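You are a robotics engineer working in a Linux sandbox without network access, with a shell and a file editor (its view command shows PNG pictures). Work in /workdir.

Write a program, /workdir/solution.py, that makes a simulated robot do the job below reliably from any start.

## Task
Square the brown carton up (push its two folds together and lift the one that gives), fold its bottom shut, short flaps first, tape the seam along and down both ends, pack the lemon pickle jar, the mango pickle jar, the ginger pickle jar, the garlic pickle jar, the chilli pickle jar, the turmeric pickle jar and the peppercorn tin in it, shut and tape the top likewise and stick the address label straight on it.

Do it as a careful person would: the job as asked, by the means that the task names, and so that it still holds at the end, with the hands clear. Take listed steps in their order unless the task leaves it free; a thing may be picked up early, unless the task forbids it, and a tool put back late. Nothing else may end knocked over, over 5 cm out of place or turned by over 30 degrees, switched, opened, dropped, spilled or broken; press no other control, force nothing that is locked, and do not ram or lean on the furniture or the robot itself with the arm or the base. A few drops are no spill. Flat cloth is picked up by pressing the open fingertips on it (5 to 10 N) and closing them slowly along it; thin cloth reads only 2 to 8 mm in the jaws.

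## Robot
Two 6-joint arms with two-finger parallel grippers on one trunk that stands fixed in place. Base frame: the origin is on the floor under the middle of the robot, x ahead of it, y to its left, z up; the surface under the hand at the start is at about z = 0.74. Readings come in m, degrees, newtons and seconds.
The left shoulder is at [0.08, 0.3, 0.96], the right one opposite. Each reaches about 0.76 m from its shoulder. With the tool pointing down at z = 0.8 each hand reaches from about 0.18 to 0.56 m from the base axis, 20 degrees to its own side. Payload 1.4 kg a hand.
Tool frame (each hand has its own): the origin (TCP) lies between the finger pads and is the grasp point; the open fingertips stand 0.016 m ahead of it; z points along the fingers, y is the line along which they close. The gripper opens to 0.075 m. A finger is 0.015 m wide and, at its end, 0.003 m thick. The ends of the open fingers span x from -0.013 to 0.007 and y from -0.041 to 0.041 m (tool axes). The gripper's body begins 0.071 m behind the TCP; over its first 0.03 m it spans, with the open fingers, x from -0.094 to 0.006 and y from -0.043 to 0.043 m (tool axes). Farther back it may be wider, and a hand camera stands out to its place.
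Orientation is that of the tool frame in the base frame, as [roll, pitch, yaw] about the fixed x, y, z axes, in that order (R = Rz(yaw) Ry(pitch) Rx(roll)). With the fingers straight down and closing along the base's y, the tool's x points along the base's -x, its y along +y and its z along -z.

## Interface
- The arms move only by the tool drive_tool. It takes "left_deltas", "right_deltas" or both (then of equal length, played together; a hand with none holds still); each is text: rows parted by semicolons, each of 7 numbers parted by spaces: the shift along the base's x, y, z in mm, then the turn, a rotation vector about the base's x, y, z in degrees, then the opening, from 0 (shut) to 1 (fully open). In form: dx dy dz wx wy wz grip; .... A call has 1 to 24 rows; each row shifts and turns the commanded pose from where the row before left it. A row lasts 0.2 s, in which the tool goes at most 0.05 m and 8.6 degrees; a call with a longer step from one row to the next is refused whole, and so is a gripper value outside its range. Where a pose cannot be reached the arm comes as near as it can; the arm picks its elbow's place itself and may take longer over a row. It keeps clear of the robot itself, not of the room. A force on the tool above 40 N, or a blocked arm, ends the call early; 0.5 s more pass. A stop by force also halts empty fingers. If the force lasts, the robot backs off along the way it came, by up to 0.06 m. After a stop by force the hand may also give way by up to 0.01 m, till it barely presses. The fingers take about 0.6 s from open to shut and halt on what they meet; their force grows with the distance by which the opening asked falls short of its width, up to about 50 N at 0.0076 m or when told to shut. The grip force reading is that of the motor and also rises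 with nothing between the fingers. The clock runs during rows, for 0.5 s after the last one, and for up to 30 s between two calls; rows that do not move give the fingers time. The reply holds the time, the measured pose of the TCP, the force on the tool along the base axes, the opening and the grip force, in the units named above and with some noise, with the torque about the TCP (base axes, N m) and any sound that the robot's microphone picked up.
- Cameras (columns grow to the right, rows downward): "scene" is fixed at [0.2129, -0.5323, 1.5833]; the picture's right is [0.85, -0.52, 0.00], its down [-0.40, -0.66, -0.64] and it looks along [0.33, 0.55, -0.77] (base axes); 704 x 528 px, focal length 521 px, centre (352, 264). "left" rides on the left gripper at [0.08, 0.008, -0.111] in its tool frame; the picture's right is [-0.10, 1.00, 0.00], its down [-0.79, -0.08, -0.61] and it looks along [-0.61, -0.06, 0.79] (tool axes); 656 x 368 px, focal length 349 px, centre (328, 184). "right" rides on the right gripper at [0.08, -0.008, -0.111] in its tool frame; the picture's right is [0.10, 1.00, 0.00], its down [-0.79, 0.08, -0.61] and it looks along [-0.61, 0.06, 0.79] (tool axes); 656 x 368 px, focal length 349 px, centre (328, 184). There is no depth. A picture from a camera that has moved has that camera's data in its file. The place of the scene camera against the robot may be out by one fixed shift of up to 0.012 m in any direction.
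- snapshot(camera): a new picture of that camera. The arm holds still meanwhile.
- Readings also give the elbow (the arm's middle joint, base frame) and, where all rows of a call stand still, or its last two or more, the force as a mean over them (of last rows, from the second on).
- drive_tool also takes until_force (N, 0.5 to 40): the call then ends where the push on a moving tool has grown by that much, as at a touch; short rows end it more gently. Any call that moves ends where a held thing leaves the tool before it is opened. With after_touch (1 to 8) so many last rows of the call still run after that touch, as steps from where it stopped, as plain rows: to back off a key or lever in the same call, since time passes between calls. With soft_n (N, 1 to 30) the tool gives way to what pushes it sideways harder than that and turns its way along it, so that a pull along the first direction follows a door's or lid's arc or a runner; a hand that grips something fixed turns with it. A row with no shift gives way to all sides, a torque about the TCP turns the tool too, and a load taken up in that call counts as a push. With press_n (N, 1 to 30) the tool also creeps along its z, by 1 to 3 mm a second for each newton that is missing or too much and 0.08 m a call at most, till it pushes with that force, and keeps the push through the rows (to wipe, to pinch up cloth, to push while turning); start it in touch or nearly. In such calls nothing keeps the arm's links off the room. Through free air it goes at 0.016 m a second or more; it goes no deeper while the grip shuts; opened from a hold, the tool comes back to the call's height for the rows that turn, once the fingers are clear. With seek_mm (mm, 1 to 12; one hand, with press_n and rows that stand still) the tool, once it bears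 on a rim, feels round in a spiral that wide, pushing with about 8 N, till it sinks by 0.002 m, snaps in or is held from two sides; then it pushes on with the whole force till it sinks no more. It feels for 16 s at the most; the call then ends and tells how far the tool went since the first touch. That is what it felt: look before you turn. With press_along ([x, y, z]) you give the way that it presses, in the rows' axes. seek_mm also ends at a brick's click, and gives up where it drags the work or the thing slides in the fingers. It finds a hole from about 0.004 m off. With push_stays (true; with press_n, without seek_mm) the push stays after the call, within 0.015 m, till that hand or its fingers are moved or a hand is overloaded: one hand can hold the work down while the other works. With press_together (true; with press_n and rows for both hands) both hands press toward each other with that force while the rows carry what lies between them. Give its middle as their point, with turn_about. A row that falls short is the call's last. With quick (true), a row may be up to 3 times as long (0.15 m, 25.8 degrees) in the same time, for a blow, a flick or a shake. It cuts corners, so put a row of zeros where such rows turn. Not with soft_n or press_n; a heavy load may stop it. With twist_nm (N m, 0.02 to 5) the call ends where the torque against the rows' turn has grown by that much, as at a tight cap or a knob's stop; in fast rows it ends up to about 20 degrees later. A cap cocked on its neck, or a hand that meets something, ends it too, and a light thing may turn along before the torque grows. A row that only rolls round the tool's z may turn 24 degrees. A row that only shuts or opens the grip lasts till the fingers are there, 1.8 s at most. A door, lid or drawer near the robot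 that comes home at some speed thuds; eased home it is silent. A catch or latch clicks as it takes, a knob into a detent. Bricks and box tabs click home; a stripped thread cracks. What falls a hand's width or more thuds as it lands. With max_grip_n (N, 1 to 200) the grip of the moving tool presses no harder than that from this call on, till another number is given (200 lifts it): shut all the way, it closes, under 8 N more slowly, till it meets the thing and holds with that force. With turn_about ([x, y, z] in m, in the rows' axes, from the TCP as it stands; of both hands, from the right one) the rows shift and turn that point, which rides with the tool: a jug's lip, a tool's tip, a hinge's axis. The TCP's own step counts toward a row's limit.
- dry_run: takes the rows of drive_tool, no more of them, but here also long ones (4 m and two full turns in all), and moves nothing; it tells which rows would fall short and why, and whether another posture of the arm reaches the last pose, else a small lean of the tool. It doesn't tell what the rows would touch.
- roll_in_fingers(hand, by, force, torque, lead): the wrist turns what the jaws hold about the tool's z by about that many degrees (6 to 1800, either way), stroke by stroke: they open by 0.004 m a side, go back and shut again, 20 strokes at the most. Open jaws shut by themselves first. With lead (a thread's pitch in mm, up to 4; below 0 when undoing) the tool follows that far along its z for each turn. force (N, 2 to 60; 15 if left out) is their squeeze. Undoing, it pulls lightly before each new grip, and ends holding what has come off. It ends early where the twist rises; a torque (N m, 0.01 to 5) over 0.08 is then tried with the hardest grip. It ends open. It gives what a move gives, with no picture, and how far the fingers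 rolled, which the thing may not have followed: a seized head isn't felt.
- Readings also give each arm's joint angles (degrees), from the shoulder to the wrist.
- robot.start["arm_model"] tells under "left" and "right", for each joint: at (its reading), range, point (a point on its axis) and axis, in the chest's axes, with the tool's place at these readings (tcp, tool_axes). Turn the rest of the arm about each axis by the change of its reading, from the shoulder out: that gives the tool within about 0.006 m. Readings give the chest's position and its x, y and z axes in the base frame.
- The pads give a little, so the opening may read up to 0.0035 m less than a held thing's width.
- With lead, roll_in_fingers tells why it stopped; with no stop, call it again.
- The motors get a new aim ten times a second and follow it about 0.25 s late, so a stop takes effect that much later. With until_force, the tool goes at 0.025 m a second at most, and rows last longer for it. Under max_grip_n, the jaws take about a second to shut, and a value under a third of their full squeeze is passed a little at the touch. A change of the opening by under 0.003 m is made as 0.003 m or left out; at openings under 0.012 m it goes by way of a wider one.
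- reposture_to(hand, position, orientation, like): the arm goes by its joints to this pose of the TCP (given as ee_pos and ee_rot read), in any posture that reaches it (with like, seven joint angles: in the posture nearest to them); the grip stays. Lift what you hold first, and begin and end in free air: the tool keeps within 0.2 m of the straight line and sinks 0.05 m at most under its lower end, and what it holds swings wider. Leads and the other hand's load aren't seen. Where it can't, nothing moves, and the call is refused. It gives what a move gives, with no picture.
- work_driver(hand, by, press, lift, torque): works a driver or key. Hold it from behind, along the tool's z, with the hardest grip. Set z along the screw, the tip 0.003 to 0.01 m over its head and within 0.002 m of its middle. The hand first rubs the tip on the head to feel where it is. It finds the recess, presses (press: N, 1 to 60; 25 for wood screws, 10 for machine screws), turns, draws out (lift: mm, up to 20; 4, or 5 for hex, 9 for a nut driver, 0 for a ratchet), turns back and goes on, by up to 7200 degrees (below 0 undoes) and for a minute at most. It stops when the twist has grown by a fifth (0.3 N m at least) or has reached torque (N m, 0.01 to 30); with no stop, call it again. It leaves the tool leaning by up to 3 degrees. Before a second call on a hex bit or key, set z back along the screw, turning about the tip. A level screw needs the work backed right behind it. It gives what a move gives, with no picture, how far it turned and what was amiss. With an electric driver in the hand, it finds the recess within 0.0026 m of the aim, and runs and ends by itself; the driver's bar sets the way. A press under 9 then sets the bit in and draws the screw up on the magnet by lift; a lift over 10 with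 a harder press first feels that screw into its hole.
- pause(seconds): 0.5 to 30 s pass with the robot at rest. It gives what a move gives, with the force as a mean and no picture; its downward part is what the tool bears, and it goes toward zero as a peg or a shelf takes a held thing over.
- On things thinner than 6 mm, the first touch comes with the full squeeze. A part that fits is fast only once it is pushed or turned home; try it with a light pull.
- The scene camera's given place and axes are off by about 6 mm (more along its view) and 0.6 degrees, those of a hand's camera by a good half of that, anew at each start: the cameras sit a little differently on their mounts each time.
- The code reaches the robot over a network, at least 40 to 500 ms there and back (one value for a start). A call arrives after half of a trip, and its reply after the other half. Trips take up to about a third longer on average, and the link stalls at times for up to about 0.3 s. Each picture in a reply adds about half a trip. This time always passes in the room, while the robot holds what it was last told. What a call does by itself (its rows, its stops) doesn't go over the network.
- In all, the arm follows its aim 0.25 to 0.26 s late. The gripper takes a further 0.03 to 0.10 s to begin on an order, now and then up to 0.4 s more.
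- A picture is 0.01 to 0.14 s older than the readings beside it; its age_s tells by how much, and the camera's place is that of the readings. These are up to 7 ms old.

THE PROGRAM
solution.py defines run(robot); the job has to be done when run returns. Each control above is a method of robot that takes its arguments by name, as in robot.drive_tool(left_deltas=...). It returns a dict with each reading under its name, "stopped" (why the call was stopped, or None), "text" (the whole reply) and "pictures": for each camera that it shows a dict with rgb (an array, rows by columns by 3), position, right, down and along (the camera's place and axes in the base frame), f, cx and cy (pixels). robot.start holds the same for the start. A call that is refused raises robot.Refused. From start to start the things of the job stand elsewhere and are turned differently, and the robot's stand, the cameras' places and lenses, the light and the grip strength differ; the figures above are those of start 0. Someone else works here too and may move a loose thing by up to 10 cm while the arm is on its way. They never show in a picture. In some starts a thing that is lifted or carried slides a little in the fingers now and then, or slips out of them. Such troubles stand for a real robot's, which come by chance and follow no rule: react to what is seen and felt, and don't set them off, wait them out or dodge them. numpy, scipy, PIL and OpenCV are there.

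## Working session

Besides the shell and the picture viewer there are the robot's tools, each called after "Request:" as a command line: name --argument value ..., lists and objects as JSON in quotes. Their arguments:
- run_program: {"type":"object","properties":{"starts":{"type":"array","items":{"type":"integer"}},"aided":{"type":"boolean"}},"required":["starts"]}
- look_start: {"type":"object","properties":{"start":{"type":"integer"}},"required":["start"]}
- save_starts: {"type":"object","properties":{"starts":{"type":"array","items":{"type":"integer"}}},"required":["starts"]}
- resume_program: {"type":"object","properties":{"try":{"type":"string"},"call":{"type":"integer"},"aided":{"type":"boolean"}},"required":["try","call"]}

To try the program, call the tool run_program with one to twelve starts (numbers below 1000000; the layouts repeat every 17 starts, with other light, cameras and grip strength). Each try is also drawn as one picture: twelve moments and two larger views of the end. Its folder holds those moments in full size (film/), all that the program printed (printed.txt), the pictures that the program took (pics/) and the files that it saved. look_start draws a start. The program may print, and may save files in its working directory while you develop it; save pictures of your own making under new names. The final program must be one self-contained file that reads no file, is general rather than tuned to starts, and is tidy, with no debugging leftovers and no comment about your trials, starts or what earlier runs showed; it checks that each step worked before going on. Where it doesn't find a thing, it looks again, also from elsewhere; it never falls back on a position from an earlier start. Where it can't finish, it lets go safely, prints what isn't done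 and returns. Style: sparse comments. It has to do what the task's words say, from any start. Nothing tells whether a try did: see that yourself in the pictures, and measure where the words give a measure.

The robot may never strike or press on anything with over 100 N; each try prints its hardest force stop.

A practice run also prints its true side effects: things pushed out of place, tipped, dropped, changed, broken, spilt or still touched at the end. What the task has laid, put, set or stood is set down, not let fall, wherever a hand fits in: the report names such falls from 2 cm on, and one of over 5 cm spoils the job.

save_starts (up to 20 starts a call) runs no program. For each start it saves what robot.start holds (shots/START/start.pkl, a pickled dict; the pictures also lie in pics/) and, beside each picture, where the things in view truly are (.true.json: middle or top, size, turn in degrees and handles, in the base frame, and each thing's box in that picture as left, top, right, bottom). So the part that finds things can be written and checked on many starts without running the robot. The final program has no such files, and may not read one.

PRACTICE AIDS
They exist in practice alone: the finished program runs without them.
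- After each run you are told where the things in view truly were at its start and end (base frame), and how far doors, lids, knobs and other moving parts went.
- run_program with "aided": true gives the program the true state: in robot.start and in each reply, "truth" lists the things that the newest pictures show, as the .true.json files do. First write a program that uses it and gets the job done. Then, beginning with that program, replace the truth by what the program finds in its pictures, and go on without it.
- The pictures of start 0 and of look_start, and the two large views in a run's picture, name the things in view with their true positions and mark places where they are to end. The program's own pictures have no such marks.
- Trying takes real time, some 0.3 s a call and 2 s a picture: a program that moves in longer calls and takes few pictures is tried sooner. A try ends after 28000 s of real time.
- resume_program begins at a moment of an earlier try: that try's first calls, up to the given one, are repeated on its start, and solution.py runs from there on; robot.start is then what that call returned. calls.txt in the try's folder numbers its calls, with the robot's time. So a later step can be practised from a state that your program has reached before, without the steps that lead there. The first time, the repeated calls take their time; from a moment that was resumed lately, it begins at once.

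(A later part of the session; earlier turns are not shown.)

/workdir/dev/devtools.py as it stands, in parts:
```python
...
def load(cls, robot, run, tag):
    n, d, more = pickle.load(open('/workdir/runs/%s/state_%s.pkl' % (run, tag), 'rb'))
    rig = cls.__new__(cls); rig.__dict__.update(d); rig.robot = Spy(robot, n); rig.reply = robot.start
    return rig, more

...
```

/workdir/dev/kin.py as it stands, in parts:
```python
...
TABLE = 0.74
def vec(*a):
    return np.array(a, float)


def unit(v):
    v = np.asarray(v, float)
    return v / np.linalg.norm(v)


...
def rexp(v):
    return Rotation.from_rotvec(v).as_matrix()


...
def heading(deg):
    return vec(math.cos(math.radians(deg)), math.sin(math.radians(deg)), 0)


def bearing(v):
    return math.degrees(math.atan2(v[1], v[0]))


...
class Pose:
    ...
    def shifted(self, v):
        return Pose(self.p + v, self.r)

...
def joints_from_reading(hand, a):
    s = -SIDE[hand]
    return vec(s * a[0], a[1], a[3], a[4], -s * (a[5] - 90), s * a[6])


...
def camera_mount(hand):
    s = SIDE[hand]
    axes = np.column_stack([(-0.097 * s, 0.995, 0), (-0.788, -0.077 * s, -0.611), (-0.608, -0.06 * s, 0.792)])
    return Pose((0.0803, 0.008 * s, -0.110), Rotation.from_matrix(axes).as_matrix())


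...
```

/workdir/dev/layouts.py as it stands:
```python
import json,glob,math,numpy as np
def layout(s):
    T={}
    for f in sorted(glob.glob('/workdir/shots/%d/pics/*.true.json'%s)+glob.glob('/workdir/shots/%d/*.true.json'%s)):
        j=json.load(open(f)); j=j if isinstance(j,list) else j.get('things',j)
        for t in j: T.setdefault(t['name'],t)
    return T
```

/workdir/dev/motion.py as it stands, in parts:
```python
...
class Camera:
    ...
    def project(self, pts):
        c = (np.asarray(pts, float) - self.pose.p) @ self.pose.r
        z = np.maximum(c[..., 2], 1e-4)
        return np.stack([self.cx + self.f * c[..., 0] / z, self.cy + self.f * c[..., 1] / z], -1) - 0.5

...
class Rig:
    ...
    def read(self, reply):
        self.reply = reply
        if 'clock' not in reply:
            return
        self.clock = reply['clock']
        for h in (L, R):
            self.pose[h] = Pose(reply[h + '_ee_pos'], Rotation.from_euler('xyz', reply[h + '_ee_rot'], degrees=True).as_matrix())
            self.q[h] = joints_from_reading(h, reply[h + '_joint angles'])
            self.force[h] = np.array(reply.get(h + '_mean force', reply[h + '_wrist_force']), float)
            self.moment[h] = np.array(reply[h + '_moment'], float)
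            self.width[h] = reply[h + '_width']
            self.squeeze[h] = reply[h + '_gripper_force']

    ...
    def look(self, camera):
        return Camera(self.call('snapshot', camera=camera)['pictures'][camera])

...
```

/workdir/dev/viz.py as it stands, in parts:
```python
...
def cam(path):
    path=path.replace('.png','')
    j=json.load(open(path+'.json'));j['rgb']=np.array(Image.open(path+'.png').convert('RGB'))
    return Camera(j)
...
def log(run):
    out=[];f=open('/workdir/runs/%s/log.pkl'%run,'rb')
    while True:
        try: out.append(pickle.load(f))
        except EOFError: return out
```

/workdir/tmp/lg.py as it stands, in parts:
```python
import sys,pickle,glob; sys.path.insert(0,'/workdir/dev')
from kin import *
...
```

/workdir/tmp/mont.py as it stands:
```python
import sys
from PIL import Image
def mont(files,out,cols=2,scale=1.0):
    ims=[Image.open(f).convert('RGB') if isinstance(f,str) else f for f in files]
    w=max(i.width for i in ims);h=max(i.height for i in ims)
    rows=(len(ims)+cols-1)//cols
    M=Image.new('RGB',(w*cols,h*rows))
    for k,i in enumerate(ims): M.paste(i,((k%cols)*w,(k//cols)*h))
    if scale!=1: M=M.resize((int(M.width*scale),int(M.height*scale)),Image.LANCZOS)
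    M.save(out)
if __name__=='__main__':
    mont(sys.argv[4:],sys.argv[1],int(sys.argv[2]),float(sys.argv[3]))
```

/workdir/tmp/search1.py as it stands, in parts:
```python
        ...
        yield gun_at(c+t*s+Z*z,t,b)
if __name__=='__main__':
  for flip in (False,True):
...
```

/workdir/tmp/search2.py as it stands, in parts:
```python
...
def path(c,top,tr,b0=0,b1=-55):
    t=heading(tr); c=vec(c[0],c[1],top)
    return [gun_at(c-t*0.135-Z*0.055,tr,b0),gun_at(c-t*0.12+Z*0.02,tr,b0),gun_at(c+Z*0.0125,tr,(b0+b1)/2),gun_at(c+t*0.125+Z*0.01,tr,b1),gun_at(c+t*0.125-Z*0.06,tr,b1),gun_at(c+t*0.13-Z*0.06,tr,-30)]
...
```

View /workdir/tmp/m.png

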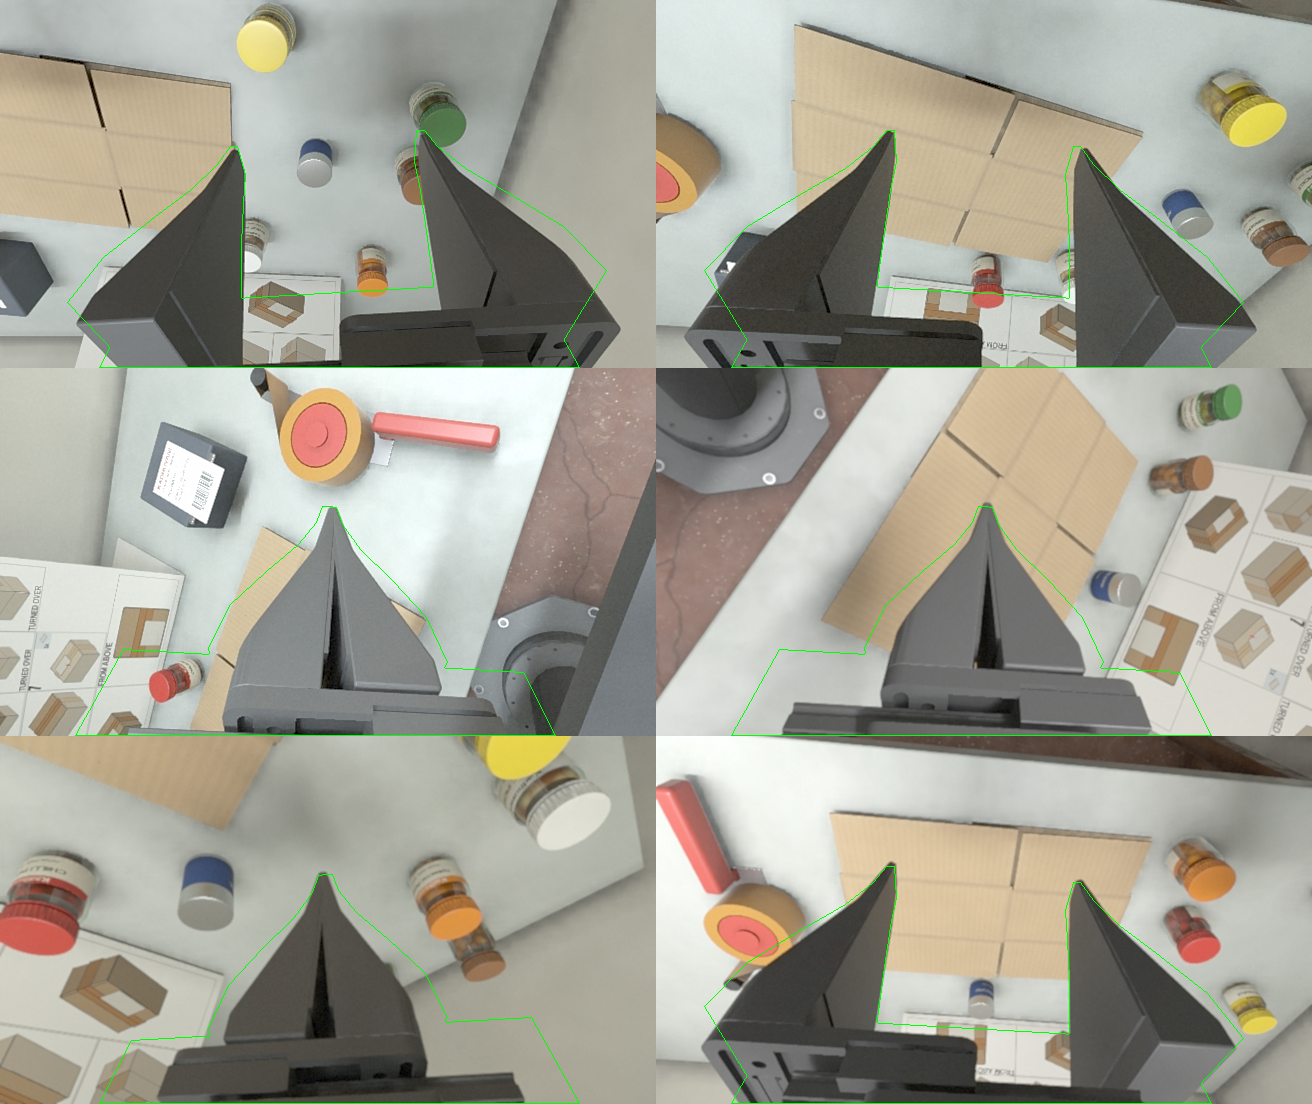

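```bash
cd /workdir; cat > dev/sight.py <<'P'
from motion import *
from shape import *
from scipy import ndimage

JAR_TOP, LID_R = TABLE + 0.07, 0.0235


def sample(image, uv):
    uv = np.asarray(uv, np.float32)
    flat = uv.reshape(-1, uv.shape[-2], 2)
    out = cv2.remap(image, flat[..., 0], flat[..., 1], cv2.INTER_LINEAR, borderMode=cv2.BORDER_CONSTANT)
    return out.reshape(uv.shape[:-1] + image.shape[2:])


def plane(x0, x1, y0, y1, z, step):
    xs, ys = np.meshgrid(np.arange(x0, x1, step), np.arange(y0, y1, step), indexing='ij')
    return np.stack([xs, ys, np.full(xs.shape, z)], -1)


def own_fingers(cam, hand, opening):
    """The part of a hand camera's picture that its own gripper may hide."""
    eye = Camera({'rgb': cam.rgb, 'f': cam.f, 'cx': cam.cx, 'cy': cam.cy, 'right': X, 'down': Y, 'along': Z}, camera_mount(hand))
    mask = np.zeros(cam.rgb.shape[:2], np.uint8)
    outline = ((0.001, 0.008, 0.002), (0.015, 0.014, 0.004), (0.03, 0.023, 0.009), (0.045, 0.035, 0.017), (0.06, 0.052, 0.023), (0.08, 0.08, 0.026))
    for side in (-1, 1):
        rings = [[(x, side * (opening / 2 + y), 0.018 - back) for x in (0.007, -reach) for y in (0, rib)] for back, reach, rib in outline]
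        for a, b in zip(rings, rings[1:]):
            cv2.fillConvexPoly(mask, cv2.convexHull(eye.project(a + b).astype(np.int32)), 1)
    mask[int(0.82 * len(mask)):] = 1
    return cv2.dilate(mask, np.ones((9, 9), np.uint8))


def prepare(cam, hidden=None):
    """Adds to a camera the logarithm of its picture and the mask of usable pixels."""
    cam.log = np.log(cv2.GaussianBlur(cam.rgb.astype(np.float32), (0, 0), 0.8) + 12)
    cam.usable = np.ones(cam.rgb.shape[:2], np.float32) if hidden is None else (1 - hidden).astype(np.float32)
    return cam


def discs(cam, z, radius, area, least=0.45):
    """Level discs of one even colour in a picture: (score, middle, radius, colour)."""
    step = radius / 14
    grid = plane(*area, z, step)
    uv = cam.project(grid)
    flat, usable = sample(cam.log, uv), sample(cam.usable, uv) > 0.99
    gx, gy = (cv2.Sobel(flat, cv2.CV_32F, *d) / 8 for d in ((0, 1), (1, 0)))
    ring, seen = np.zeros(usable.shape, np.float32), np.zeros(usable.shape, np.float32)
    for a in np.arange(24) * math.pi / 12:
        edge = np.minimum(np.linalg.norm(gx * math.cos(a) + gy * math.sin(a), axis=2) - 0.5 * np.linalg.norm(gy * math.cos(a) - gx * math.sin(a), axis=2), 0.06) / 0.06
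        back = np.float32([[1, 0, -14 * math.sin(a)], [0, 1, -14 * math.cos(a)]])
        ring += cv2.warpAffine(cv2.dilate(edge * usable, np.ones((3, 3))), back, usable.shape[::-1])
        seen += cv2.warpAffine(usable.astype(np.float32), back, usable.shape[::-1])
    core = cv2.getStructuringElement(cv2.MORPH_ELLIPSE, (21, 21)).astype(np.float32)
    rough = cv2.filter2D(np.minimum(np.linalg.norm(np.hypot(gx, gy), axis=2), 0.1) * usable, -1, core) / (cv2.filter2D(usable.astype(np.float32), -1, core) + 1)
    score = cv2.GaussianBlur((ring / np.maximum(seen, 19) - 14 * rough) * usable, (0, 0), 1)
    found = []
    for i, j in zip(*np.nonzero((score == ndimage.maximum_filter(score, 21)) & (score > least))):
        found.append((float(score[i, j]),) + rim_of(cam, grid[i, j], radius))
    return sorted(found, key=lambda disc: -disc[0])


def rim_of(cam, middle, radius):
    """Fits the circle round an evenly coloured level disc; returns its middle, radius and colour."""
    around = np.array([heading(a) for a in range(0, 360, 6)])
    radii = np.arange(0.6, 1.4, 0.02) * radius
    for _ in range(2):
        uv = cam.project(middle + around[:, None] * radii[:, None])
        strip, usable = sample(cam.log, uv), sample(cam.usable, uv).min(1) > 0.99
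        colour = np.median(strip[usable, :4].reshape(-1, 3), 0) if usable.any() else np.zeros(3)
        step = np.linalg.norm(ndimage.gaussian_filter1d(strip, 1.5, axis=1, order=1), axis=2)
        peak = (step == ndimage.maximum_filter1d(step, 5, axis=1)) & (step > np.maximum(0.012, 0.25 * step.max(1, keepdims=True)))
        good = usable & peak.any(1)
        if good.sum() < 12:
            break
        points = (around * radii[peak.argmax(1), None])[good, :2]
        fit = least_squares(lambda v: np.r_[np.linalg.norm(points - v[:2], axis=1) - v[2], 0.3 * (v[2] - radius)], vec(0, 0, radius), loss='cauchy', f_scale=0.0006, x_scale=0.001).x
        middle, size = middle + vec(*fit[:2], 0), fit[2]
    return middle, size if good.sum() >= 12 else 0.0, colour
P
cat > tmp/v1.py <<'P'
import sys,glob,time
sys.path.insert(0,'/workdir/dev')
from viz import *
from sight import *
from layouts import layout
def views(run):
    lg={n:(name,a,r) for n,name,a,r in log(run)}
    out=[];last=None
    fs=sorted(f for f in glob.glob('/workdir/runs/%s/pics/*.png'%run) if '/000_' not in f)
    k=0
    for n in sorted(lg):
        name,a,r=lg[n]
        if 'clock' in r: last=r
        if name=='snapshot':
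            c=cam(fs[k]);k+=1;h=a['camera'];c.hand=h;c.truth={t['name']:t for t in r.get('truth',[])};c.file=fs[k-1];c.n=n
            if h!='scene':
                c.q=joints_from_reading(h,last[h+'_joint angles']);c.tool=Pose(last[h+'_ee_pos'],Rotation.from_euler('xyz',last[h+'_ee_rot'],degrees=True).as_matrix());c.reply=last
                prepare(c,own_fingers(c,h,last[h+'_width']))
            else: prepare(c)
            out.append(c)
    return out
if __name__=='__main__':
    ims=[]
    for c in views(sys.argv[1]):
        t=time.time();ds=discs(c,JAR_TOP,LID_R,(0.15,0.8,-0.2,0.58),0.3)
        im=c.rgb.copy()
        for s,m,r,col in ds:
            p=c.project(m+np.array([heading(a) for a in range(0,360,10)])*r)
            cv2.polylines(im,[np.round(p*16).astype(np.int32)],True,(0,255,255),1,cv2.LINE_AA,4);cv2.putText(im,'%.2f %.1f'%(s,r*1000),tuple(int(v) for v in p.min(0)),0,0.5,(255,0,255),1)
        if ds: ims.append(Image.fromarray(im[:368]))
    print(time.time()-t)
    mont(ims[:12],'/workdir/tmp/m.png',3,0.9)
P
python tmp/v1.py 079_start18
```

```text
0.5530309677124023
```

View /workdir/tmp/m.png

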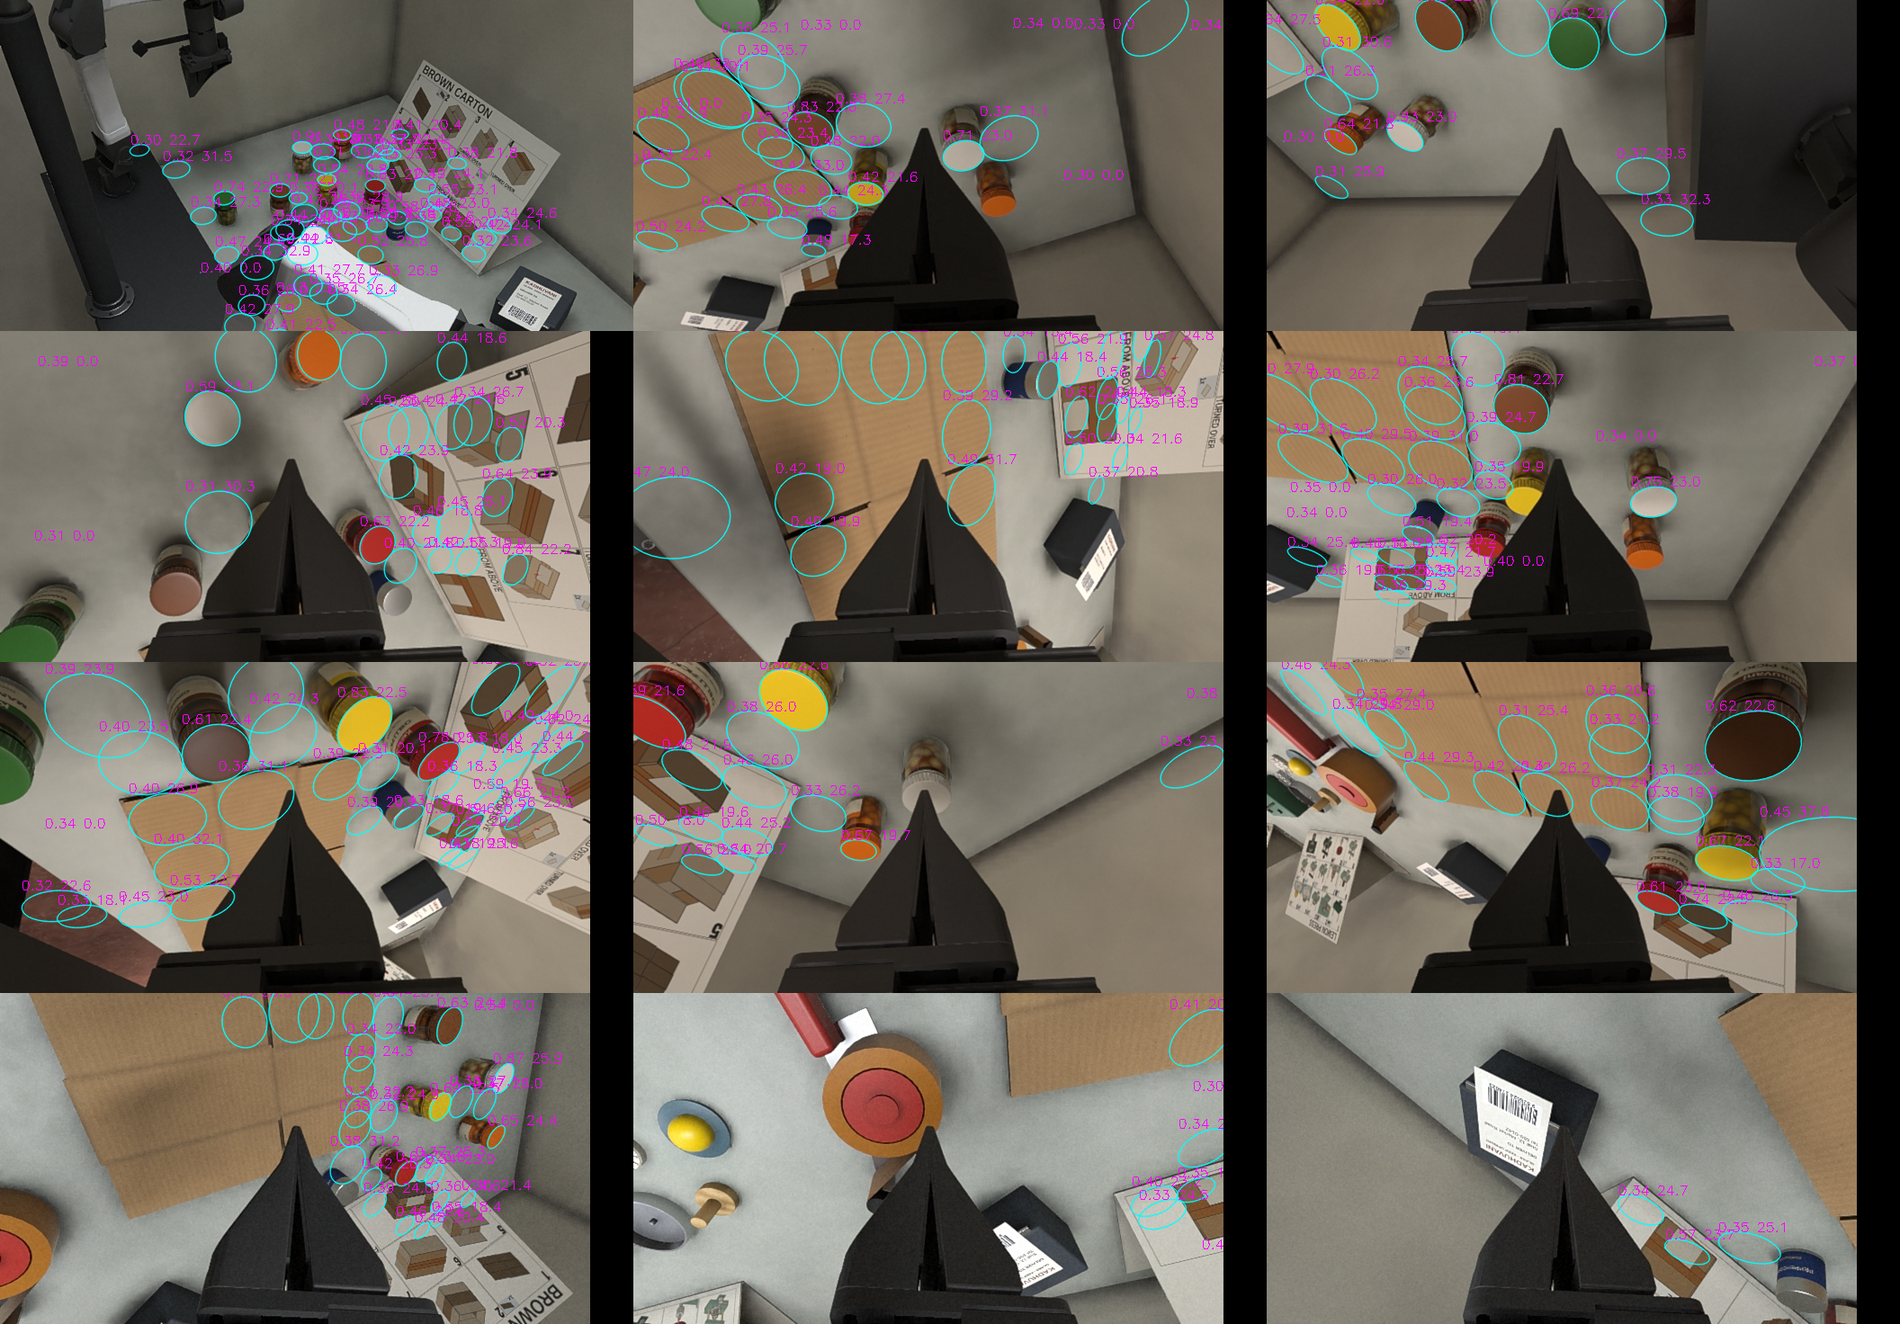

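```bash
cd /workdir; python - <<'P'
import sys; sys.path.insert(0,'dev')
from viz import *
T={}
for n,name,a,r in log('079_start33'):
    for t in r.get('truth',[]): T.setdefault(t['name'],t)
for n,t in sorted(T.items()):
    if 'brown' in n or 'gun' in n or 'label' in n or 'leaflet' in n: print(n,{k:v for k,v in t.items() if k not in('name','shut','open','kind')})
print([n for n in T if not('brown' in n or 'gun' in n or 'label' in n or 'leaflet' in n or 'jar' in n)])
P
```

```text
address label {'centre': [0.7, -0.31, 0.815], 'size': [0.076, 0.114, 0.0], 'yaw': -90.0, 'tilt': 0, 'foot_top_z': [0.814, 0.816]}
brown carton {'centre': [0.485, 0.03, 0.742], 'size': [0.22, 0.096, 0.004], 'yaw': -90.0, 'tilt': 0, 'foot_top_z': [0.74, 0.743]}
brown carton back bottom flap {'centre': [0.396, -0.13, 0.751], 'handles': [[0.364, -0.166, 0.751]], 'moves': 'turns', 'axis': [0.0, -1.0, 0.0], 'pivot': [0.437, -0.13, 0.751], 'now': 0.0, 'shut_open': [90.0, 0.0]}
brown carton back top flap {'centre': [0.574, -0.13, 0.751], 'handles': [[0.606, -0.13, 0.751]], 'moves': 'turns', 'axis': [0.0, 1.0, 0.0], 'pivot': [0.533, -0.13, 0.751], 'now': 0.0, 'shut_open': [90.0, 0.0]}
brown carton back wall {'centre': [0.485, -0.13, 0.751], 'moves': 'turns', 'axis': [-1.0, 0.0, 0.0], 'pivot': [0.485, -0.24, 0.749], 'now': 178.0, 'shut_open': [90.0, 0.0]}
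brown carton front bottom flap {'centre': [0.396, 0.03, 0.742], 'handles': [[0.364, 0.066, 0.742]], 'moves': 'turns', 'axis': [0.0, 1.0, 0.0], 'pivot': [0.437, 0.03, 0.742], 'now': 0.0, 'shut_open': [90.0, 0.0]}
brown carton front top flap {'centre': [0.574, 0.03, 0.742], 'handles': [[0.606, 0.03, 0.742]], 'moves': 'turns', 'axis': [0.0, -1.0, 0.0], 'pivot': [0.533, 0.03, 0.742], 'now': 0.0, 'shut_open': [90.0, 0.0]}
brown carton inside {'top': [0.443, 0.03, 0.823], 'size': [0.208, 0.148], 'yaw': -90.0}
brown carton left bottom flap {'centre': [0.4, 0.06, 0.748], 'handles': [[0.368, 0.034, 0.749]], 'moves': 'turns', 'axis': [0.0, -1.0, 0.03], 'pivot': [0.441, 0.06, 0.748], 'now': 0.0, 'shut_open': [90.0, 0.0]}
brown carton left top flap {'centre': [0.57, 0.06, 0.748], 'handles': [[0.602, 0.06, 0.748]], 'moves': 'turns', 'axis': [0.0, 1.0, -0.03], 'pivot': [0.529, 0.06, 0.748], 'now': 0.0, 'shut_open': [90.0, 0.0]}
brown carton left wall {'centre': [0.485, 0.06, 0.748], 'moves': 'turns', 'axis': [-1.0, 0.0, 0.0], 'pivot': [0.485, -0.02, 0.749], 'now': 2.0, 'shut_open': [90.0, 0.0]}
brown carton right bottom flap {'centre': [0.4, -0.16, 0.745], 'handles': [[0.368, -0.135, 0.744]], 'moves': 'turns', 'axis': [0.0, 1.0, -0.03], 'pivot': [0.441, -0.16, 0.745], 'now': -0.0, 'shut_open': [90.0, 0.0]}
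brown carton right top flap {'centre': [0.57, -0.16, 0.745], 'handles': [[0.602, -0.16, 0.745]], 'moves': 'turns', 'axis': [0.0, -1.0, 0.03], 'pivot': [0.529, -0.16, 0.745], 'now': -0.0, 'shut_open': [90.0, 0.0]}
brown carton right wall {'centre': [0.485, -0.16, 0.745], 'moves': 'turns', 'axis': [-1.0, 0.0, 0.0], 'pivot': [0.485, -0.08, 0.743], 'now': 2.0, 'shut_open': [90.0, 0.0]}
red tape gun {'centre': [0.483, -0.37, 0.769], 'size': [0.307, 0.125, 0.058], 'yaw': 0.0, 'tilt': 0, 'foot_top_z': [0.74, 0.798], 'handles': [[0.39, -0.387, 0.769]]}
['peppercorn tin']
```

```bash
cd /workdir; python - <<'P'
s=open('dev/sight.py').read()
a=s.index('    found = []\n    for i, j')
s=s[:a]+'''    peaks = np.nonzero((score == ndimage.maximum_filter(score, 21)) & (score > 0.36))
    found = [rim_of(cam, point, radius) for point in grid[peaks]]
    return sorted((disc for disc in found if disc[0] > least and 0.78 < disc[2] / radius < 1.2), key=lambda disc: -disc[0])


def rim_of(cam, middle, radius):
    """Fits the circle round an evenly coloured level disc; returns the share of it that is seen, its middle, radius and colour."""
    around = np.array([heading(a) for a in range(0, 360, 6)])
    radii = np.arange(0.6, 1.4, 0.02) * radius
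    for _ in range(2):
        uv = cam.project(middle + around[:, None] * radii[:, None])
        strip, usable = sample(cam.log, uv), sample(cam.usable, uv) > 0.99
        step = np.linalg.norm(ndimage.gaussian_filter1d(strip, 1.5, axis=1, order=1), axis=2) * usable
        peak = (step == ndimage.maximum_filter1d(step, 5, axis=1)) & (step > np.maximum(0.009, 0.2 * step.max(1, keepdims=True)))
        peak[:, [0, -1]] = False
        good = peak.any(1) & usable[np.arange(len(around)), np.minimum(peak.argmax(1) + 1, len(radii) - 1)]
        if good.sum() < 20:
            return 0.0, middle, radius, None
        points = (around * radii[peak.argmax(1), None])[good, :2]
        fit, scale = vec(0, 0, radius), 0.1
        for scale in np.r_[0.15, 0.1, 0.06, 0.04, [0.025] * 6] * radius:
            d = np.linalg.norm(points - fit[:2], axis=1)
            weight = 1 / (1 + ((d - fit[2]) / scale) ** 2)
            rows = np.vstack([np.column_stack([(points - fit[:2]) / d[:, None], np.ones(len(d))]) * weight[:, None], 0.3 * np.eye(3)])
            fit += np.linalg.lstsq(rows, np.r_[(d - fit[2]) * weight, 0, 0, 0.3 * (radius - fit[2])], rcond=None)[0]
        middle = middle + vec(*fit[:2], 0)
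    pixel = np.linalg.norm(middle - cam.pose.p) / cam.f
    share = np.sum(np.abs(d - fit[2]) < max(0.035 * radius, 0.8 * pixel)) / len(around)
    return share, middle, fit[2], np.median(strip[good, :6].reshape(-1, 3), 0)


def outline(cam, quads, spacing=0.012):
    """Points on the flat pieces' edges that lie on their common outline in the picture: piece, weights of corners, outward normal."""
    mask = np.zeros(cam.usable.shape, np.uint8)
    ahead = ((quads - cam.pose.p) @ cam.pose.r[:, 2]).min(1) > 0.02
    corners = cam.project(quads)
    for quad in corners[ahead]:
        cv2.fillConvexPoly(mask, np.round(quad * 8).astype(np.int32), 1, cv2.LINE_8, 3)
    pieces, weights, normals = [], [], []
    for k in np.flatnonzero(ahead):
        for i in range(4):
            j = (i + 1) % 4
            count = int(np.linalg.norm(quads[k, j] - quads[k, i]) / spacing)
            along = corners[k, j] - corners[k, i]
            if count < 2 or np.linalg.norm(along) < 8:
                continue
            t = (np.arange(count) + 0.5) / count
            w = np.outer(1 - t, np.eye(4)[i]) + np.outer(t, np.eye(4)[j])
            normal = unit(vec(along[1], -along[0]))
            normal *= np.sign(normal @ (corners[k, i] - corners[k].mean(0)) + 1e-9)
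            uv = cam.project(w @ quads[k])
            keep = (sample(mask, uv + 2 * normal) == 0) & (sample(cam.usable, uv) > 0.99)
            pieces += [k] * keep.sum()
            weights += list(w[keep])
            normals += [normal] * keep.sum()
    return np.array(pieces, int), np.array(weights).reshape(-1, 4), np.array(normals).reshape(-1, 2)


def edges(cam, image, uv, normals, reach, least=0.25):
    """Where along each normal the image falls most steeply, and whether it does so clearly."""
    offsets = np.arange(-reach - 5, reach + 5.1, 0.5)
    at = uv[:, None] + normals[:, None] * offsets[:, None]
    strip, usable = sample(image, at), ndimage.minimum_filter1d(sample(cam.usable, at), 9, axis=1) > 0.99
    fall = -ndimage.gaussian_filter1d(strip, 3, axis=1, order=1) * 7.5 * usable
    best = (fall * np.exp(-0.5 * (offsets / reach) ** 2) * (np.abs(offsets) <= reach)).argmax(1)
    rows = np.arange(len(uv))
    return at[rows, best], fall[rows, best] > least
'''
s=s.replace('def discs(cam, z, radius, area, least=0.45)','def discs(cam, z, radius, area, least=0.55)').replace('LID_R = TABLE + 0.07, 0.0235','LID_R = TABLE + 0.07, 0.0226')
open('dev/sight.py','w').write(s)
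P
cat > tmp/v2.py <<'P'
from v1 import *
import pickle
rows=[];neg=[]
for run,s in (('078_start17',0),('079_start18',1),('079_start22',5),('079_start28',11),('079_start31',14),('079_start33',16)):
    T=layout(s);tops={n.split()[0]:np.array([*t['centre'][:2],t['foot_top_z'][1]]) for n,t in T.items() if 'jar' in n or ' tin' in n}
    for c in views(run):
        if c.hand=='scene': continue
        g=plane(0.3,0.7,-0.5,0.45,TABLE,0.01);uv=c.project(g);v=sample(c.log,uv)[sample(c.usable,uv)>0.99]
        v=v[(np.ptp(v,axis=1)<0.25)&(v.mean(1)>4.3)];w=np.median(v,0)
        for sc,m,r,col in discs(c,JAR_TOP,LID_R,(0.15,0.8,-0.2,0.58),0.35):
            uv=c.project(m);d={n:np.linalg.norm(c.project(p)-uv) for n,p in tops.items()};n=min(d,key=d.get)
            col=col-w
            (rows if d[n]<25 else neg).append((n if d[n]<25 else 'x',sc,r*1000,col.mean(),col[0]-col[1],col[1]-col[2],d[n]))
for n in list(tops)+['x']:
    a=np.array([r[1:] for r in rows+neg if r[0]==n]);a=a[a[:,0]>0.5]
    print(n,len(a));print(np.round(np.percentile(a,[5,25,50,75,95],axis=0).T,2).tolist())
print(np.round(sorted([r[1:] for r in neg],reverse=True)[:14],2))
P
cd tmp; python v2.py
```

```text
lemon 26
[[0.52, 0.63, 0.71, 0.76, 0.88], [20.65, 22.14, 22.46, 22.8, 23.14], [-0.39, -0.29, -0.19, -0.07, 0.14], [0.12, 0.15, 0.16, 0.16, 0.17], [0.36, 0.97, 1.32, 1.39, 1.45], [2.38, 9.18, 14.03, 18.33, 23.31]]
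mango 23
[[0.59, 0.62, 0.72, 0.76, 0.88], [21.18, 22.31, 22.72, 23.17, 24.14], [-0.87, -0.79, -0.74, -0.68, -0.34], [-0.58, -0.55, -0.52, -0.42, -0.35], [0.36, 0.53, 0.62, 0.64, 0.68], [3.25, 9.68, 12.76, 17.66, 21.59]]
ginger 28
[[0.55, 0.63, 0.7, 0.73, 0.78], [21.03, 21.81, 22.53, 22.67, 23.28], [-1.04, -0.78, -0.64, -0.57, -0.29], [0.27, 0.4, 0.43, 0.46, 0.47], [0.08, 0.29, 0.33, 0.39, 0.41], [2.75, 9.34, 13.74, 15.62, 20.74]]
garlic 25
[[0.53, 0.58, 0.83, 0.93, 1.0], [21.42, 22.77, 23.05, 24.13, 25.06], [0.13, 0.26, 0.29, 0.33, 0.41], [0.02, 0.03, 0.03, 0.03, 0.03], [-0.02, -0.01, -0.01, -0.01, 0.0], [4.3, 9.49, 13.66, 19.02, 23.17]]
chilli 23
[[0.53, 0.61, 0.65, 0.72, 0.77], [19.79, 21.7, 22.19, 23.12, 23.94], [-0.82, -0.75, -0.7, -0.66, -0.52], [1.05, 1.14, 1.2, 1.24, 1.26], [0.05, 0.08, 0.09, 0.09, 0.11], [6.46, 10.04, 16.8, 20.13, 20.48]]
turmeric 19
[[0.56, 0.61, 0.63, 0.68, 0.73], [20.08, 21.03, 22.05, 22.62, 23.59], [-0.62, -0.52, -0.47, -0.39, -0.29], [0.59, 0.62, 0.64, 0.65, 0.66], [0.6, 0.78, 0.93, 0.95, 1.0], [5.24, 8.57, 15.18, 19.26, 21.69]]
peppercorn 30
[[0.59, 0.63, 0.66, 0.72, 0.83], [18.57, 19.32, 19.93, 20.37, 21.16], [-0.48, -0.41, -0.38, -0.26, -0.17], [0.02, 0.03, 0.04, 0.04, 0.05], [0.0, 0.02, 0.02, 0.04, 0.05], [4.13, 7.44, 11.56, 14.89, 23.35]]
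x 14
[[0.53, 0.59, 0.64, 0.76, 1.0], [19.7, 21.16, 22.2, 22.88, 25.29], [-0.88, -0.63, -0.19, 0.18, 0.36], [-0.15, 0.03, 0.04, 0.39, 1.19], [-0.01, 0.0, 0.05, 0.33, 0.86], [25.24, 25.86, 27.5, 33.39, 60.94]]
[[ 1.   22.01  0.12  0.03  0.01 32.76]
 [ 1.   21.08  0.33  0.02 -0.02 30.37]
 [ 0.98 21.39  0.19  0.02  0.   25.53]
 [ 0.77 22.62  0.39  0.03 -0.01 28.5 ]
 [ 0.73 24.38 -0.68  0.47  0.4  26.26]
 [ 0.68 22.23 -0.47  0.59  0.59 25.81]
 [ 0.65 26.98  0.31  0.03 -0.01 26.5 ]
 [ 0.63 22.55 -0.92 -0.46  0.57 26.04]
 [ 0.62 22.17 -0.84  1.16  0.08 25.26]
 [ 0.62 19.14 -0.41  0.03  0.03 33.59]
 [ 0.58 22.97 -0.23  0.16  1.38 35.27]
 [ 0.53 23.03 -0.85  1.26  0.11 25.2 ]
 [ 0.53 20.07 -0.07  0.05  0.05 56.16]
 [ 0.52 20.   -0.15  0.06  0.06 69.8 ]]
```

```bash
cd /workdir; cat > tmp/v3.py <<'P'
from v1 import *
import pickle
def flat_quads():
    q=[]
    for x0,x1,w,z in ((0.03,0.19,0.125,0.0095),(-0.19,0.03,0.129,0.0125),(-0.03,0.19,0.129,0.003),(-0.19,-0.03,0.125,0.006)):
        q.append([(x0,-w,z),(x1,-w,z),(x1,w,z),(x0,w,z)])
    return np.array(q)
def white(c):
    g=plane(0.3,0.7,-0.5,0.45,TABLE,0.01);uv=c.project(g);v=sample(c.log,uv)[sample(c.usable,uv)>0.99]
    v=v[(np.ptp(v,axis=1)<0.25)&(v.mean(1)>4.3)];return np.median(v,0)
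def moved_cam(c,base,v):
    c.pose=Pose(base.p+v[:3],rexp(v[3:])@base.r);return c
if __name__=='__main__':
  data={};ims=[]
  for run,s in (('078_start17',0),('079_start18',1),('079_start22',5),('079_start28',11),('079_start31',14),('079_start33',16)):
    T=layout(s);tops={n.split()[0]:np.array([*t['centre'][:2],t['foot_top_z'][1]]) for n,t in T.items() if 'jar' in n or ' tin' in n}
    vs=views(run)
    for c in vs: T.update(c.truth)
    b=T['brown carton back bottom flap'];u=-np.array(b['axis']);u[2]=0;u=unit(u);yaw=bearing(u)
    cc=np.array(T['brown carton']['centre']) if 'brown carton' in T else None
    F=Pose(np.array([*cc[:2],TABLE])-u*0.08,rot(Z,yaw));Q=F@flat_quads()
    data[run]=[]
    for c in vs:
        base=c.pose;w=white(c);B=np.clip(c.log[...,0]-c.log[...,2]-w[0]+w[2],0,0.6)
        P=[];UV=[]
        for sc,m,r,col in discs(c,JAR_TOP,LID_R,(0.15,0.8,-0.2,0.58),0.5):
            uv=c.project(m);d={n:np.linalg.norm(c.project(p)-uv) for n,p in tops.items()};n=min(d,key=d.get)
            if d[n]<36: P.append(tops[n]);UV.append(uv)
        P=np.array(P).reshape(-1,3);UV=np.array(UV).reshape(-1,2);v=np.zeros(6)
        for reach in (0,26,14,6,4):
            if reach:
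                k,wt,nr=outline(c,Q);E=np.einsum('ni,nij->nj',wt,Q[k])
                if len(E): euv,ok=edges(c,B,c.project(E),nr,reach);E,euv,nr=E[ok],euv[ok],nr[ok]
                else: euv=np.zeros((0,2))
            else: E,euv,nr=np.zeros((0,3)),np.zeros((0,2)),np.zeros((0,2))
            def res(v):
                moved_cam(c,base,v);return np.r_[(c.project(P)-UV).ravel()*2,((c.project(E)-euv)*nr).sum(1)*0.6,v[:3]/0.006,v[3:]/0.05]
            v=least_squares(res,v,loss='soft_l1',f_scale=1.5,x_scale=0.01).x;r=res(v)
        c.pose=base
        print(run[4:],c.hand[0],len(P),len(E),'mm',np.round(v[:3]*1000,1),'deg',np.round(np.degrees(v[3:]),1),'rms %.2f'%np.sqrt(np.mean(r[:-6]**2)) if len(r)>6 else '') if s==0 else 0
        data[run].append(dict(hand=c.hand,P=P,UV=UV,E=E,euv=euv,nr=nr,base=base,v=v,q=getattr(c,'q',None),tool=getattr(c,'tool',None),f=c.f,cx=c.cx,cy=c.cy,reply={k:x for k,x in getattr(c,'reply',{}).items() if k!='truth'},r=r))
        if s==11 and len(E)>10:
            moved_cam(c,base,v);im=c.rgb.copy()
            for p in c.project(np.vstack([P,E])): cv2.circle(im,tuple(int(x*8) for x in p),12,(0,255,255),-1,cv2.LINE_AA,3)
            ims.append(Image.fromarray(im[:368]))
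  pickle.dump(data,open('/workdir/tmp/cal.pkl','wb'));mont(ims[:6],'/workdir/tmp/m.png',2,1)
P
cd tmp; python v3.py
```

```text
start17 s 5 124 mm [ 4.3 -6.9 -3.3] deg [-0.  -0.1 -0.4] rms 0.44
start17 l 2 0 mm [ 0.4  1.6 -2. ] deg [ 2.3  2.7 -2.3] rms 0.03
start17 l 3 36 mm [ 1.9  5.2 -0.1] deg [ 3.4  1.2 -2.8] rms 0.75
start17 l 1 0 mm [-0.8  0.2 -1. ] deg [ 1.7  1.9 -1. ] rms 0.02
start17 l 1 38 mm [ 2.4 -2.9 -3.5] deg [ 5.1 -2.6 -2.8] rms 0.41
start17 l 4 18 mm [-4.9  4.1 -2.3] deg [ 3.2  1.4 -3.5] rms 0.75
start17 l 4 82 mm [ 6.7 -7.2  5.4] deg [ 3.3  0.8 -2.7] rms 0.56
start17 l 4 20 mm [0.9 1.2 2.6] deg [ 2.7  2.1 -3.3] rms 0.39
start17 l 1 82 mm [ 0.6 -1.8  4. ] deg [ 3.8  0.1 -1.9] rms 0.54
start17 r 4 56 mm [ 1.1  7.6 11.4] deg [-1.2 -2.3  3.2] rms 0.46
start17 r 0 55 mm [ 1.1 -7.6 -0.6] deg [-1.5 -0.4  4.2] rms 0.83
start17 r 0 38 mm [-1.   5.1  1. ] deg [-2.6  0.   1.3] rms 0.67
start17 r 2 74 mm [-4.8 -4.9  1.6] deg [-1.6 -1.4  3.5] rms 0.70
start17 r 0 58 mm [  1.2 -10.7   6.7] deg [ 0.1 -0.3  4.4] rms 0.73
start17 r 2 58 mm [-10.3  -7.5  -0.5] deg [-0.9 -2.7  3.3] rms 0.57
start17 r 1 53 mm [ 5.9 -0.9  3.3] deg [ 0.7 -0.9  3.9] rms 0.35
```

View /workdir/tmp/m.png

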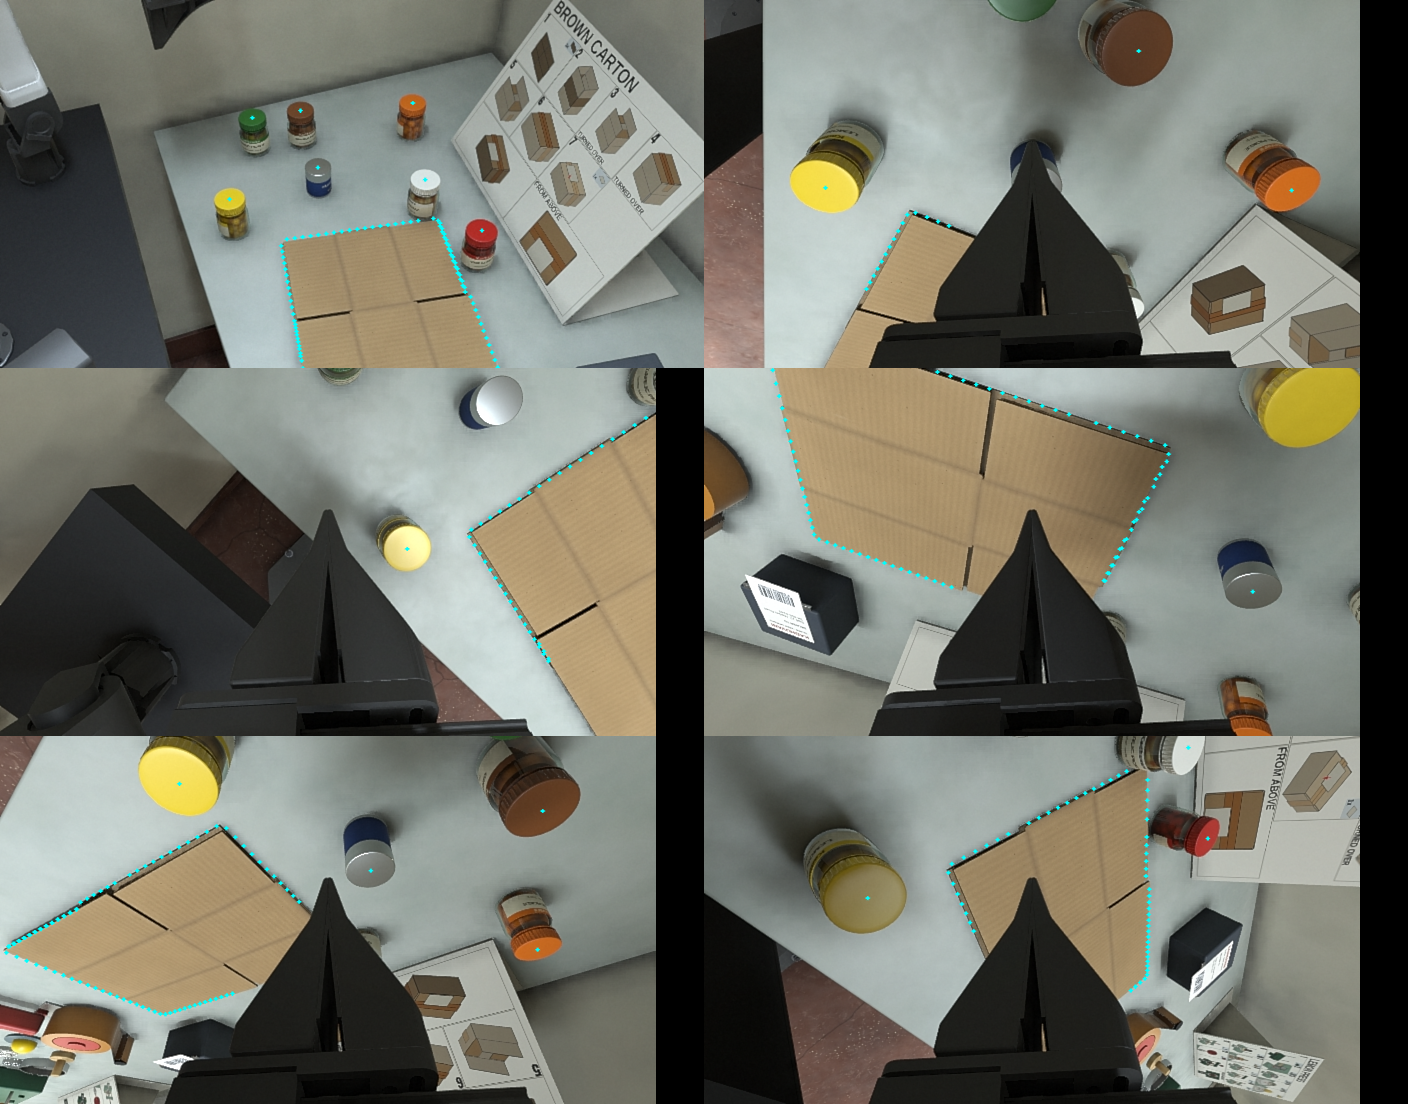

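```bash
cd /workdir; cat > tmp/v4.py <<'P'
from v1 import *
import pickle
data=pickle.load(open('/workdir/tmp/cal.pkl','rb'))
def proj(d,pose,P):
    c=(P-pose.p)@pose.r;return np.stack([d['cx']+d['f']*c[:,0]/c[:,2],d['cy']+d['f']*c[:,1]/c[:,2]],-1)-0.5
def resid(d,pose):
    return np.r_[(proj(d,pose,d['P'])-d['UV']).ravel()*1.5,((proj(d,pose,d['E'])-d['euv'])*d['nr']).sum(1)*0.5]
def campose(d,v,mode):
    h=d['hand'];q=d['q'];mount=d['tool'].inv()@d['base']
    t=d['tool']@fk(h,q).inv()@fk(h,q+v[:6])
    if mode==1: t=t.shifted(v[12:15]*0.001)
    if mode==2: t=Pose(t.p+t.r@v[12:15]*0.001+v[15:18]*0.001,t.r)
    return t@mount@Pose(v[6:9]*0.001,rexp(np.radians(v[9:12]))),t
for run,ds in data.items():
  for h in (L,R):
    D=[d for d in ds if d['hand']==h and len(d['r'])>8 and np.sqrt(np.mean(d['r'][:-6]**2))<1.2]
    out=''
    for mode in (0,1,2):
        sig=np.r_[[3]*6,[1.5]*3,[0.35]*3,[10]*6]
        f=lambda v:np.r_[np.concatenate([resid(d,campose(d,v,mode)[0]) for d in D]),v/sig]
        s=least_squares(f,np.zeros(18),loss='soft_l1',f_scale=2);v=s.x;r=f(v)[:-18]
        out+=' | %.2f'%np.sqrt(np.mean(r**2))
        if mode==0: out+=' q%s m%s %s'%(np.round(v[:6],1),np.round(v[6:9],1),np.round(v[9:12],1)); e=np.array([(campose(d,v,mode)[1].p-d['tool'].p)*1000 for d in D]);out+=' tcp%s±%s'%(np.round(e.mean(0)),np.round(e.std(0)))
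    print(run[9:],h[0],len(D),out)
P
cd tmp; python v4.py
```

```text
17 l 7  | 1.75 q[-0.8  0.7 -1.2  2.2  2.3  2.2] m[-1.5  0.2  3.1] [-0.3  0.3  0.6] tcp[-3.  4.  2.]±[2. 2. 3.] | 0.79 | 0.79
17 r 7  | 0.85 q[ 0.1  0.5 -0.9  0.3  0.  -3.9] m[-0.1  1.  -6.3] [-0.3 -0.5 -0.4] tcp[ 3. -0.  2.]±[1. 2. 1.] | 0.79 | 0.79
18 l 8  | 1.11 q[-0.1  0.9 -0.9  0.1 -0.   0.2] m[-0.3 -2.1 -3.6] [-0.8  0.4  0.3] tcp[ 3. -2. -1.]±[1. 1. 1.] | 0.99 | 0.99
18 r 7  | 1.41 q[-1.2  2.  -2.9  3.3  0.2  0.7] m[4.6 0.  5.1] [ 0.8 -0.5 -1.6] tcp[ 1. -6.  1.]±[3. 1. 2.] | 0.75 | 0.74
22 l 8  | 1.47 q[-0.8  0.7 -2.7  3.7  2.7 -0.9] m[ 0.3 -4.  10.5] [-0.4  0.3  0. ] tcp[-3.  3.  8.]±[1. 1. 3.] | 0.72 | 0.71
22 r 7  | 0.99 q[ 0.2 -1.7  1.4 -1.8 -0.3  2.7] m[2.3 1.6 0.6] [-0.1  0.1 -0.2] tcp[-0.  1.  5.]±[1. 1. 1.] | 0.62 | 0.62
28 l 8  | 1.50 q[ 0.3  1.4 -2.1  2.3 -0.2 -3.7] m[-1.8 -3.6 -0.2] [-0.6  0.1  0.2] tcp[ 1. -0.  1.]±[2. 1. 2.] | 0.96 | 0.96
28 r 7  | 1.14 q[ 1.1 -0.6  0.8 -2.1 -0.9 -2. ] m[-1.3 -0.1  2.4] [-0.4  0.1  0.3] tcp[3. 7. 2.]±[2. 2. 2.] | 0.93 | 0.93
31 l 8  | 1.69 q[-0.3 -0.5  1.3 -2.9 -0.6  3.4] m[0.9 5.1 1.8] [-0.7  0.1  0. ] tcp[ 4. -3. -2.]±[4. 2. 2.] | 1.04 | 1.04
31 r 6  | 0.72 q[-0.6  1.1 -1.1  1.   0.5  2.3] m[ 1.4  5.9 -3.2] [-0.1  0.2 -0. ] tcp[ 2. -1. -2.]±[2. 1. 1.] | 0.62 | 0.62
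33 l 8  | 1.33 q[ 1.2  1.5 -1.   0.6 -2.2 -1.3] m[ 0.6  0.9 -6.6] [-0.1  0.5  0.2] tcp[ 3.  0. -3.]±[2. 1. 2.] | 0.98 | 0.98
33 r 7  | 0.75 q[ 0.4  0.1 -0.2 -0.4 -1.1  1. ] m[-0.9  5.5 -1.5] [-0.  -0.2 -0. ] tcp[2. 0. 1.]±[1. 1. 1.] | 0.69 | 0.70
```

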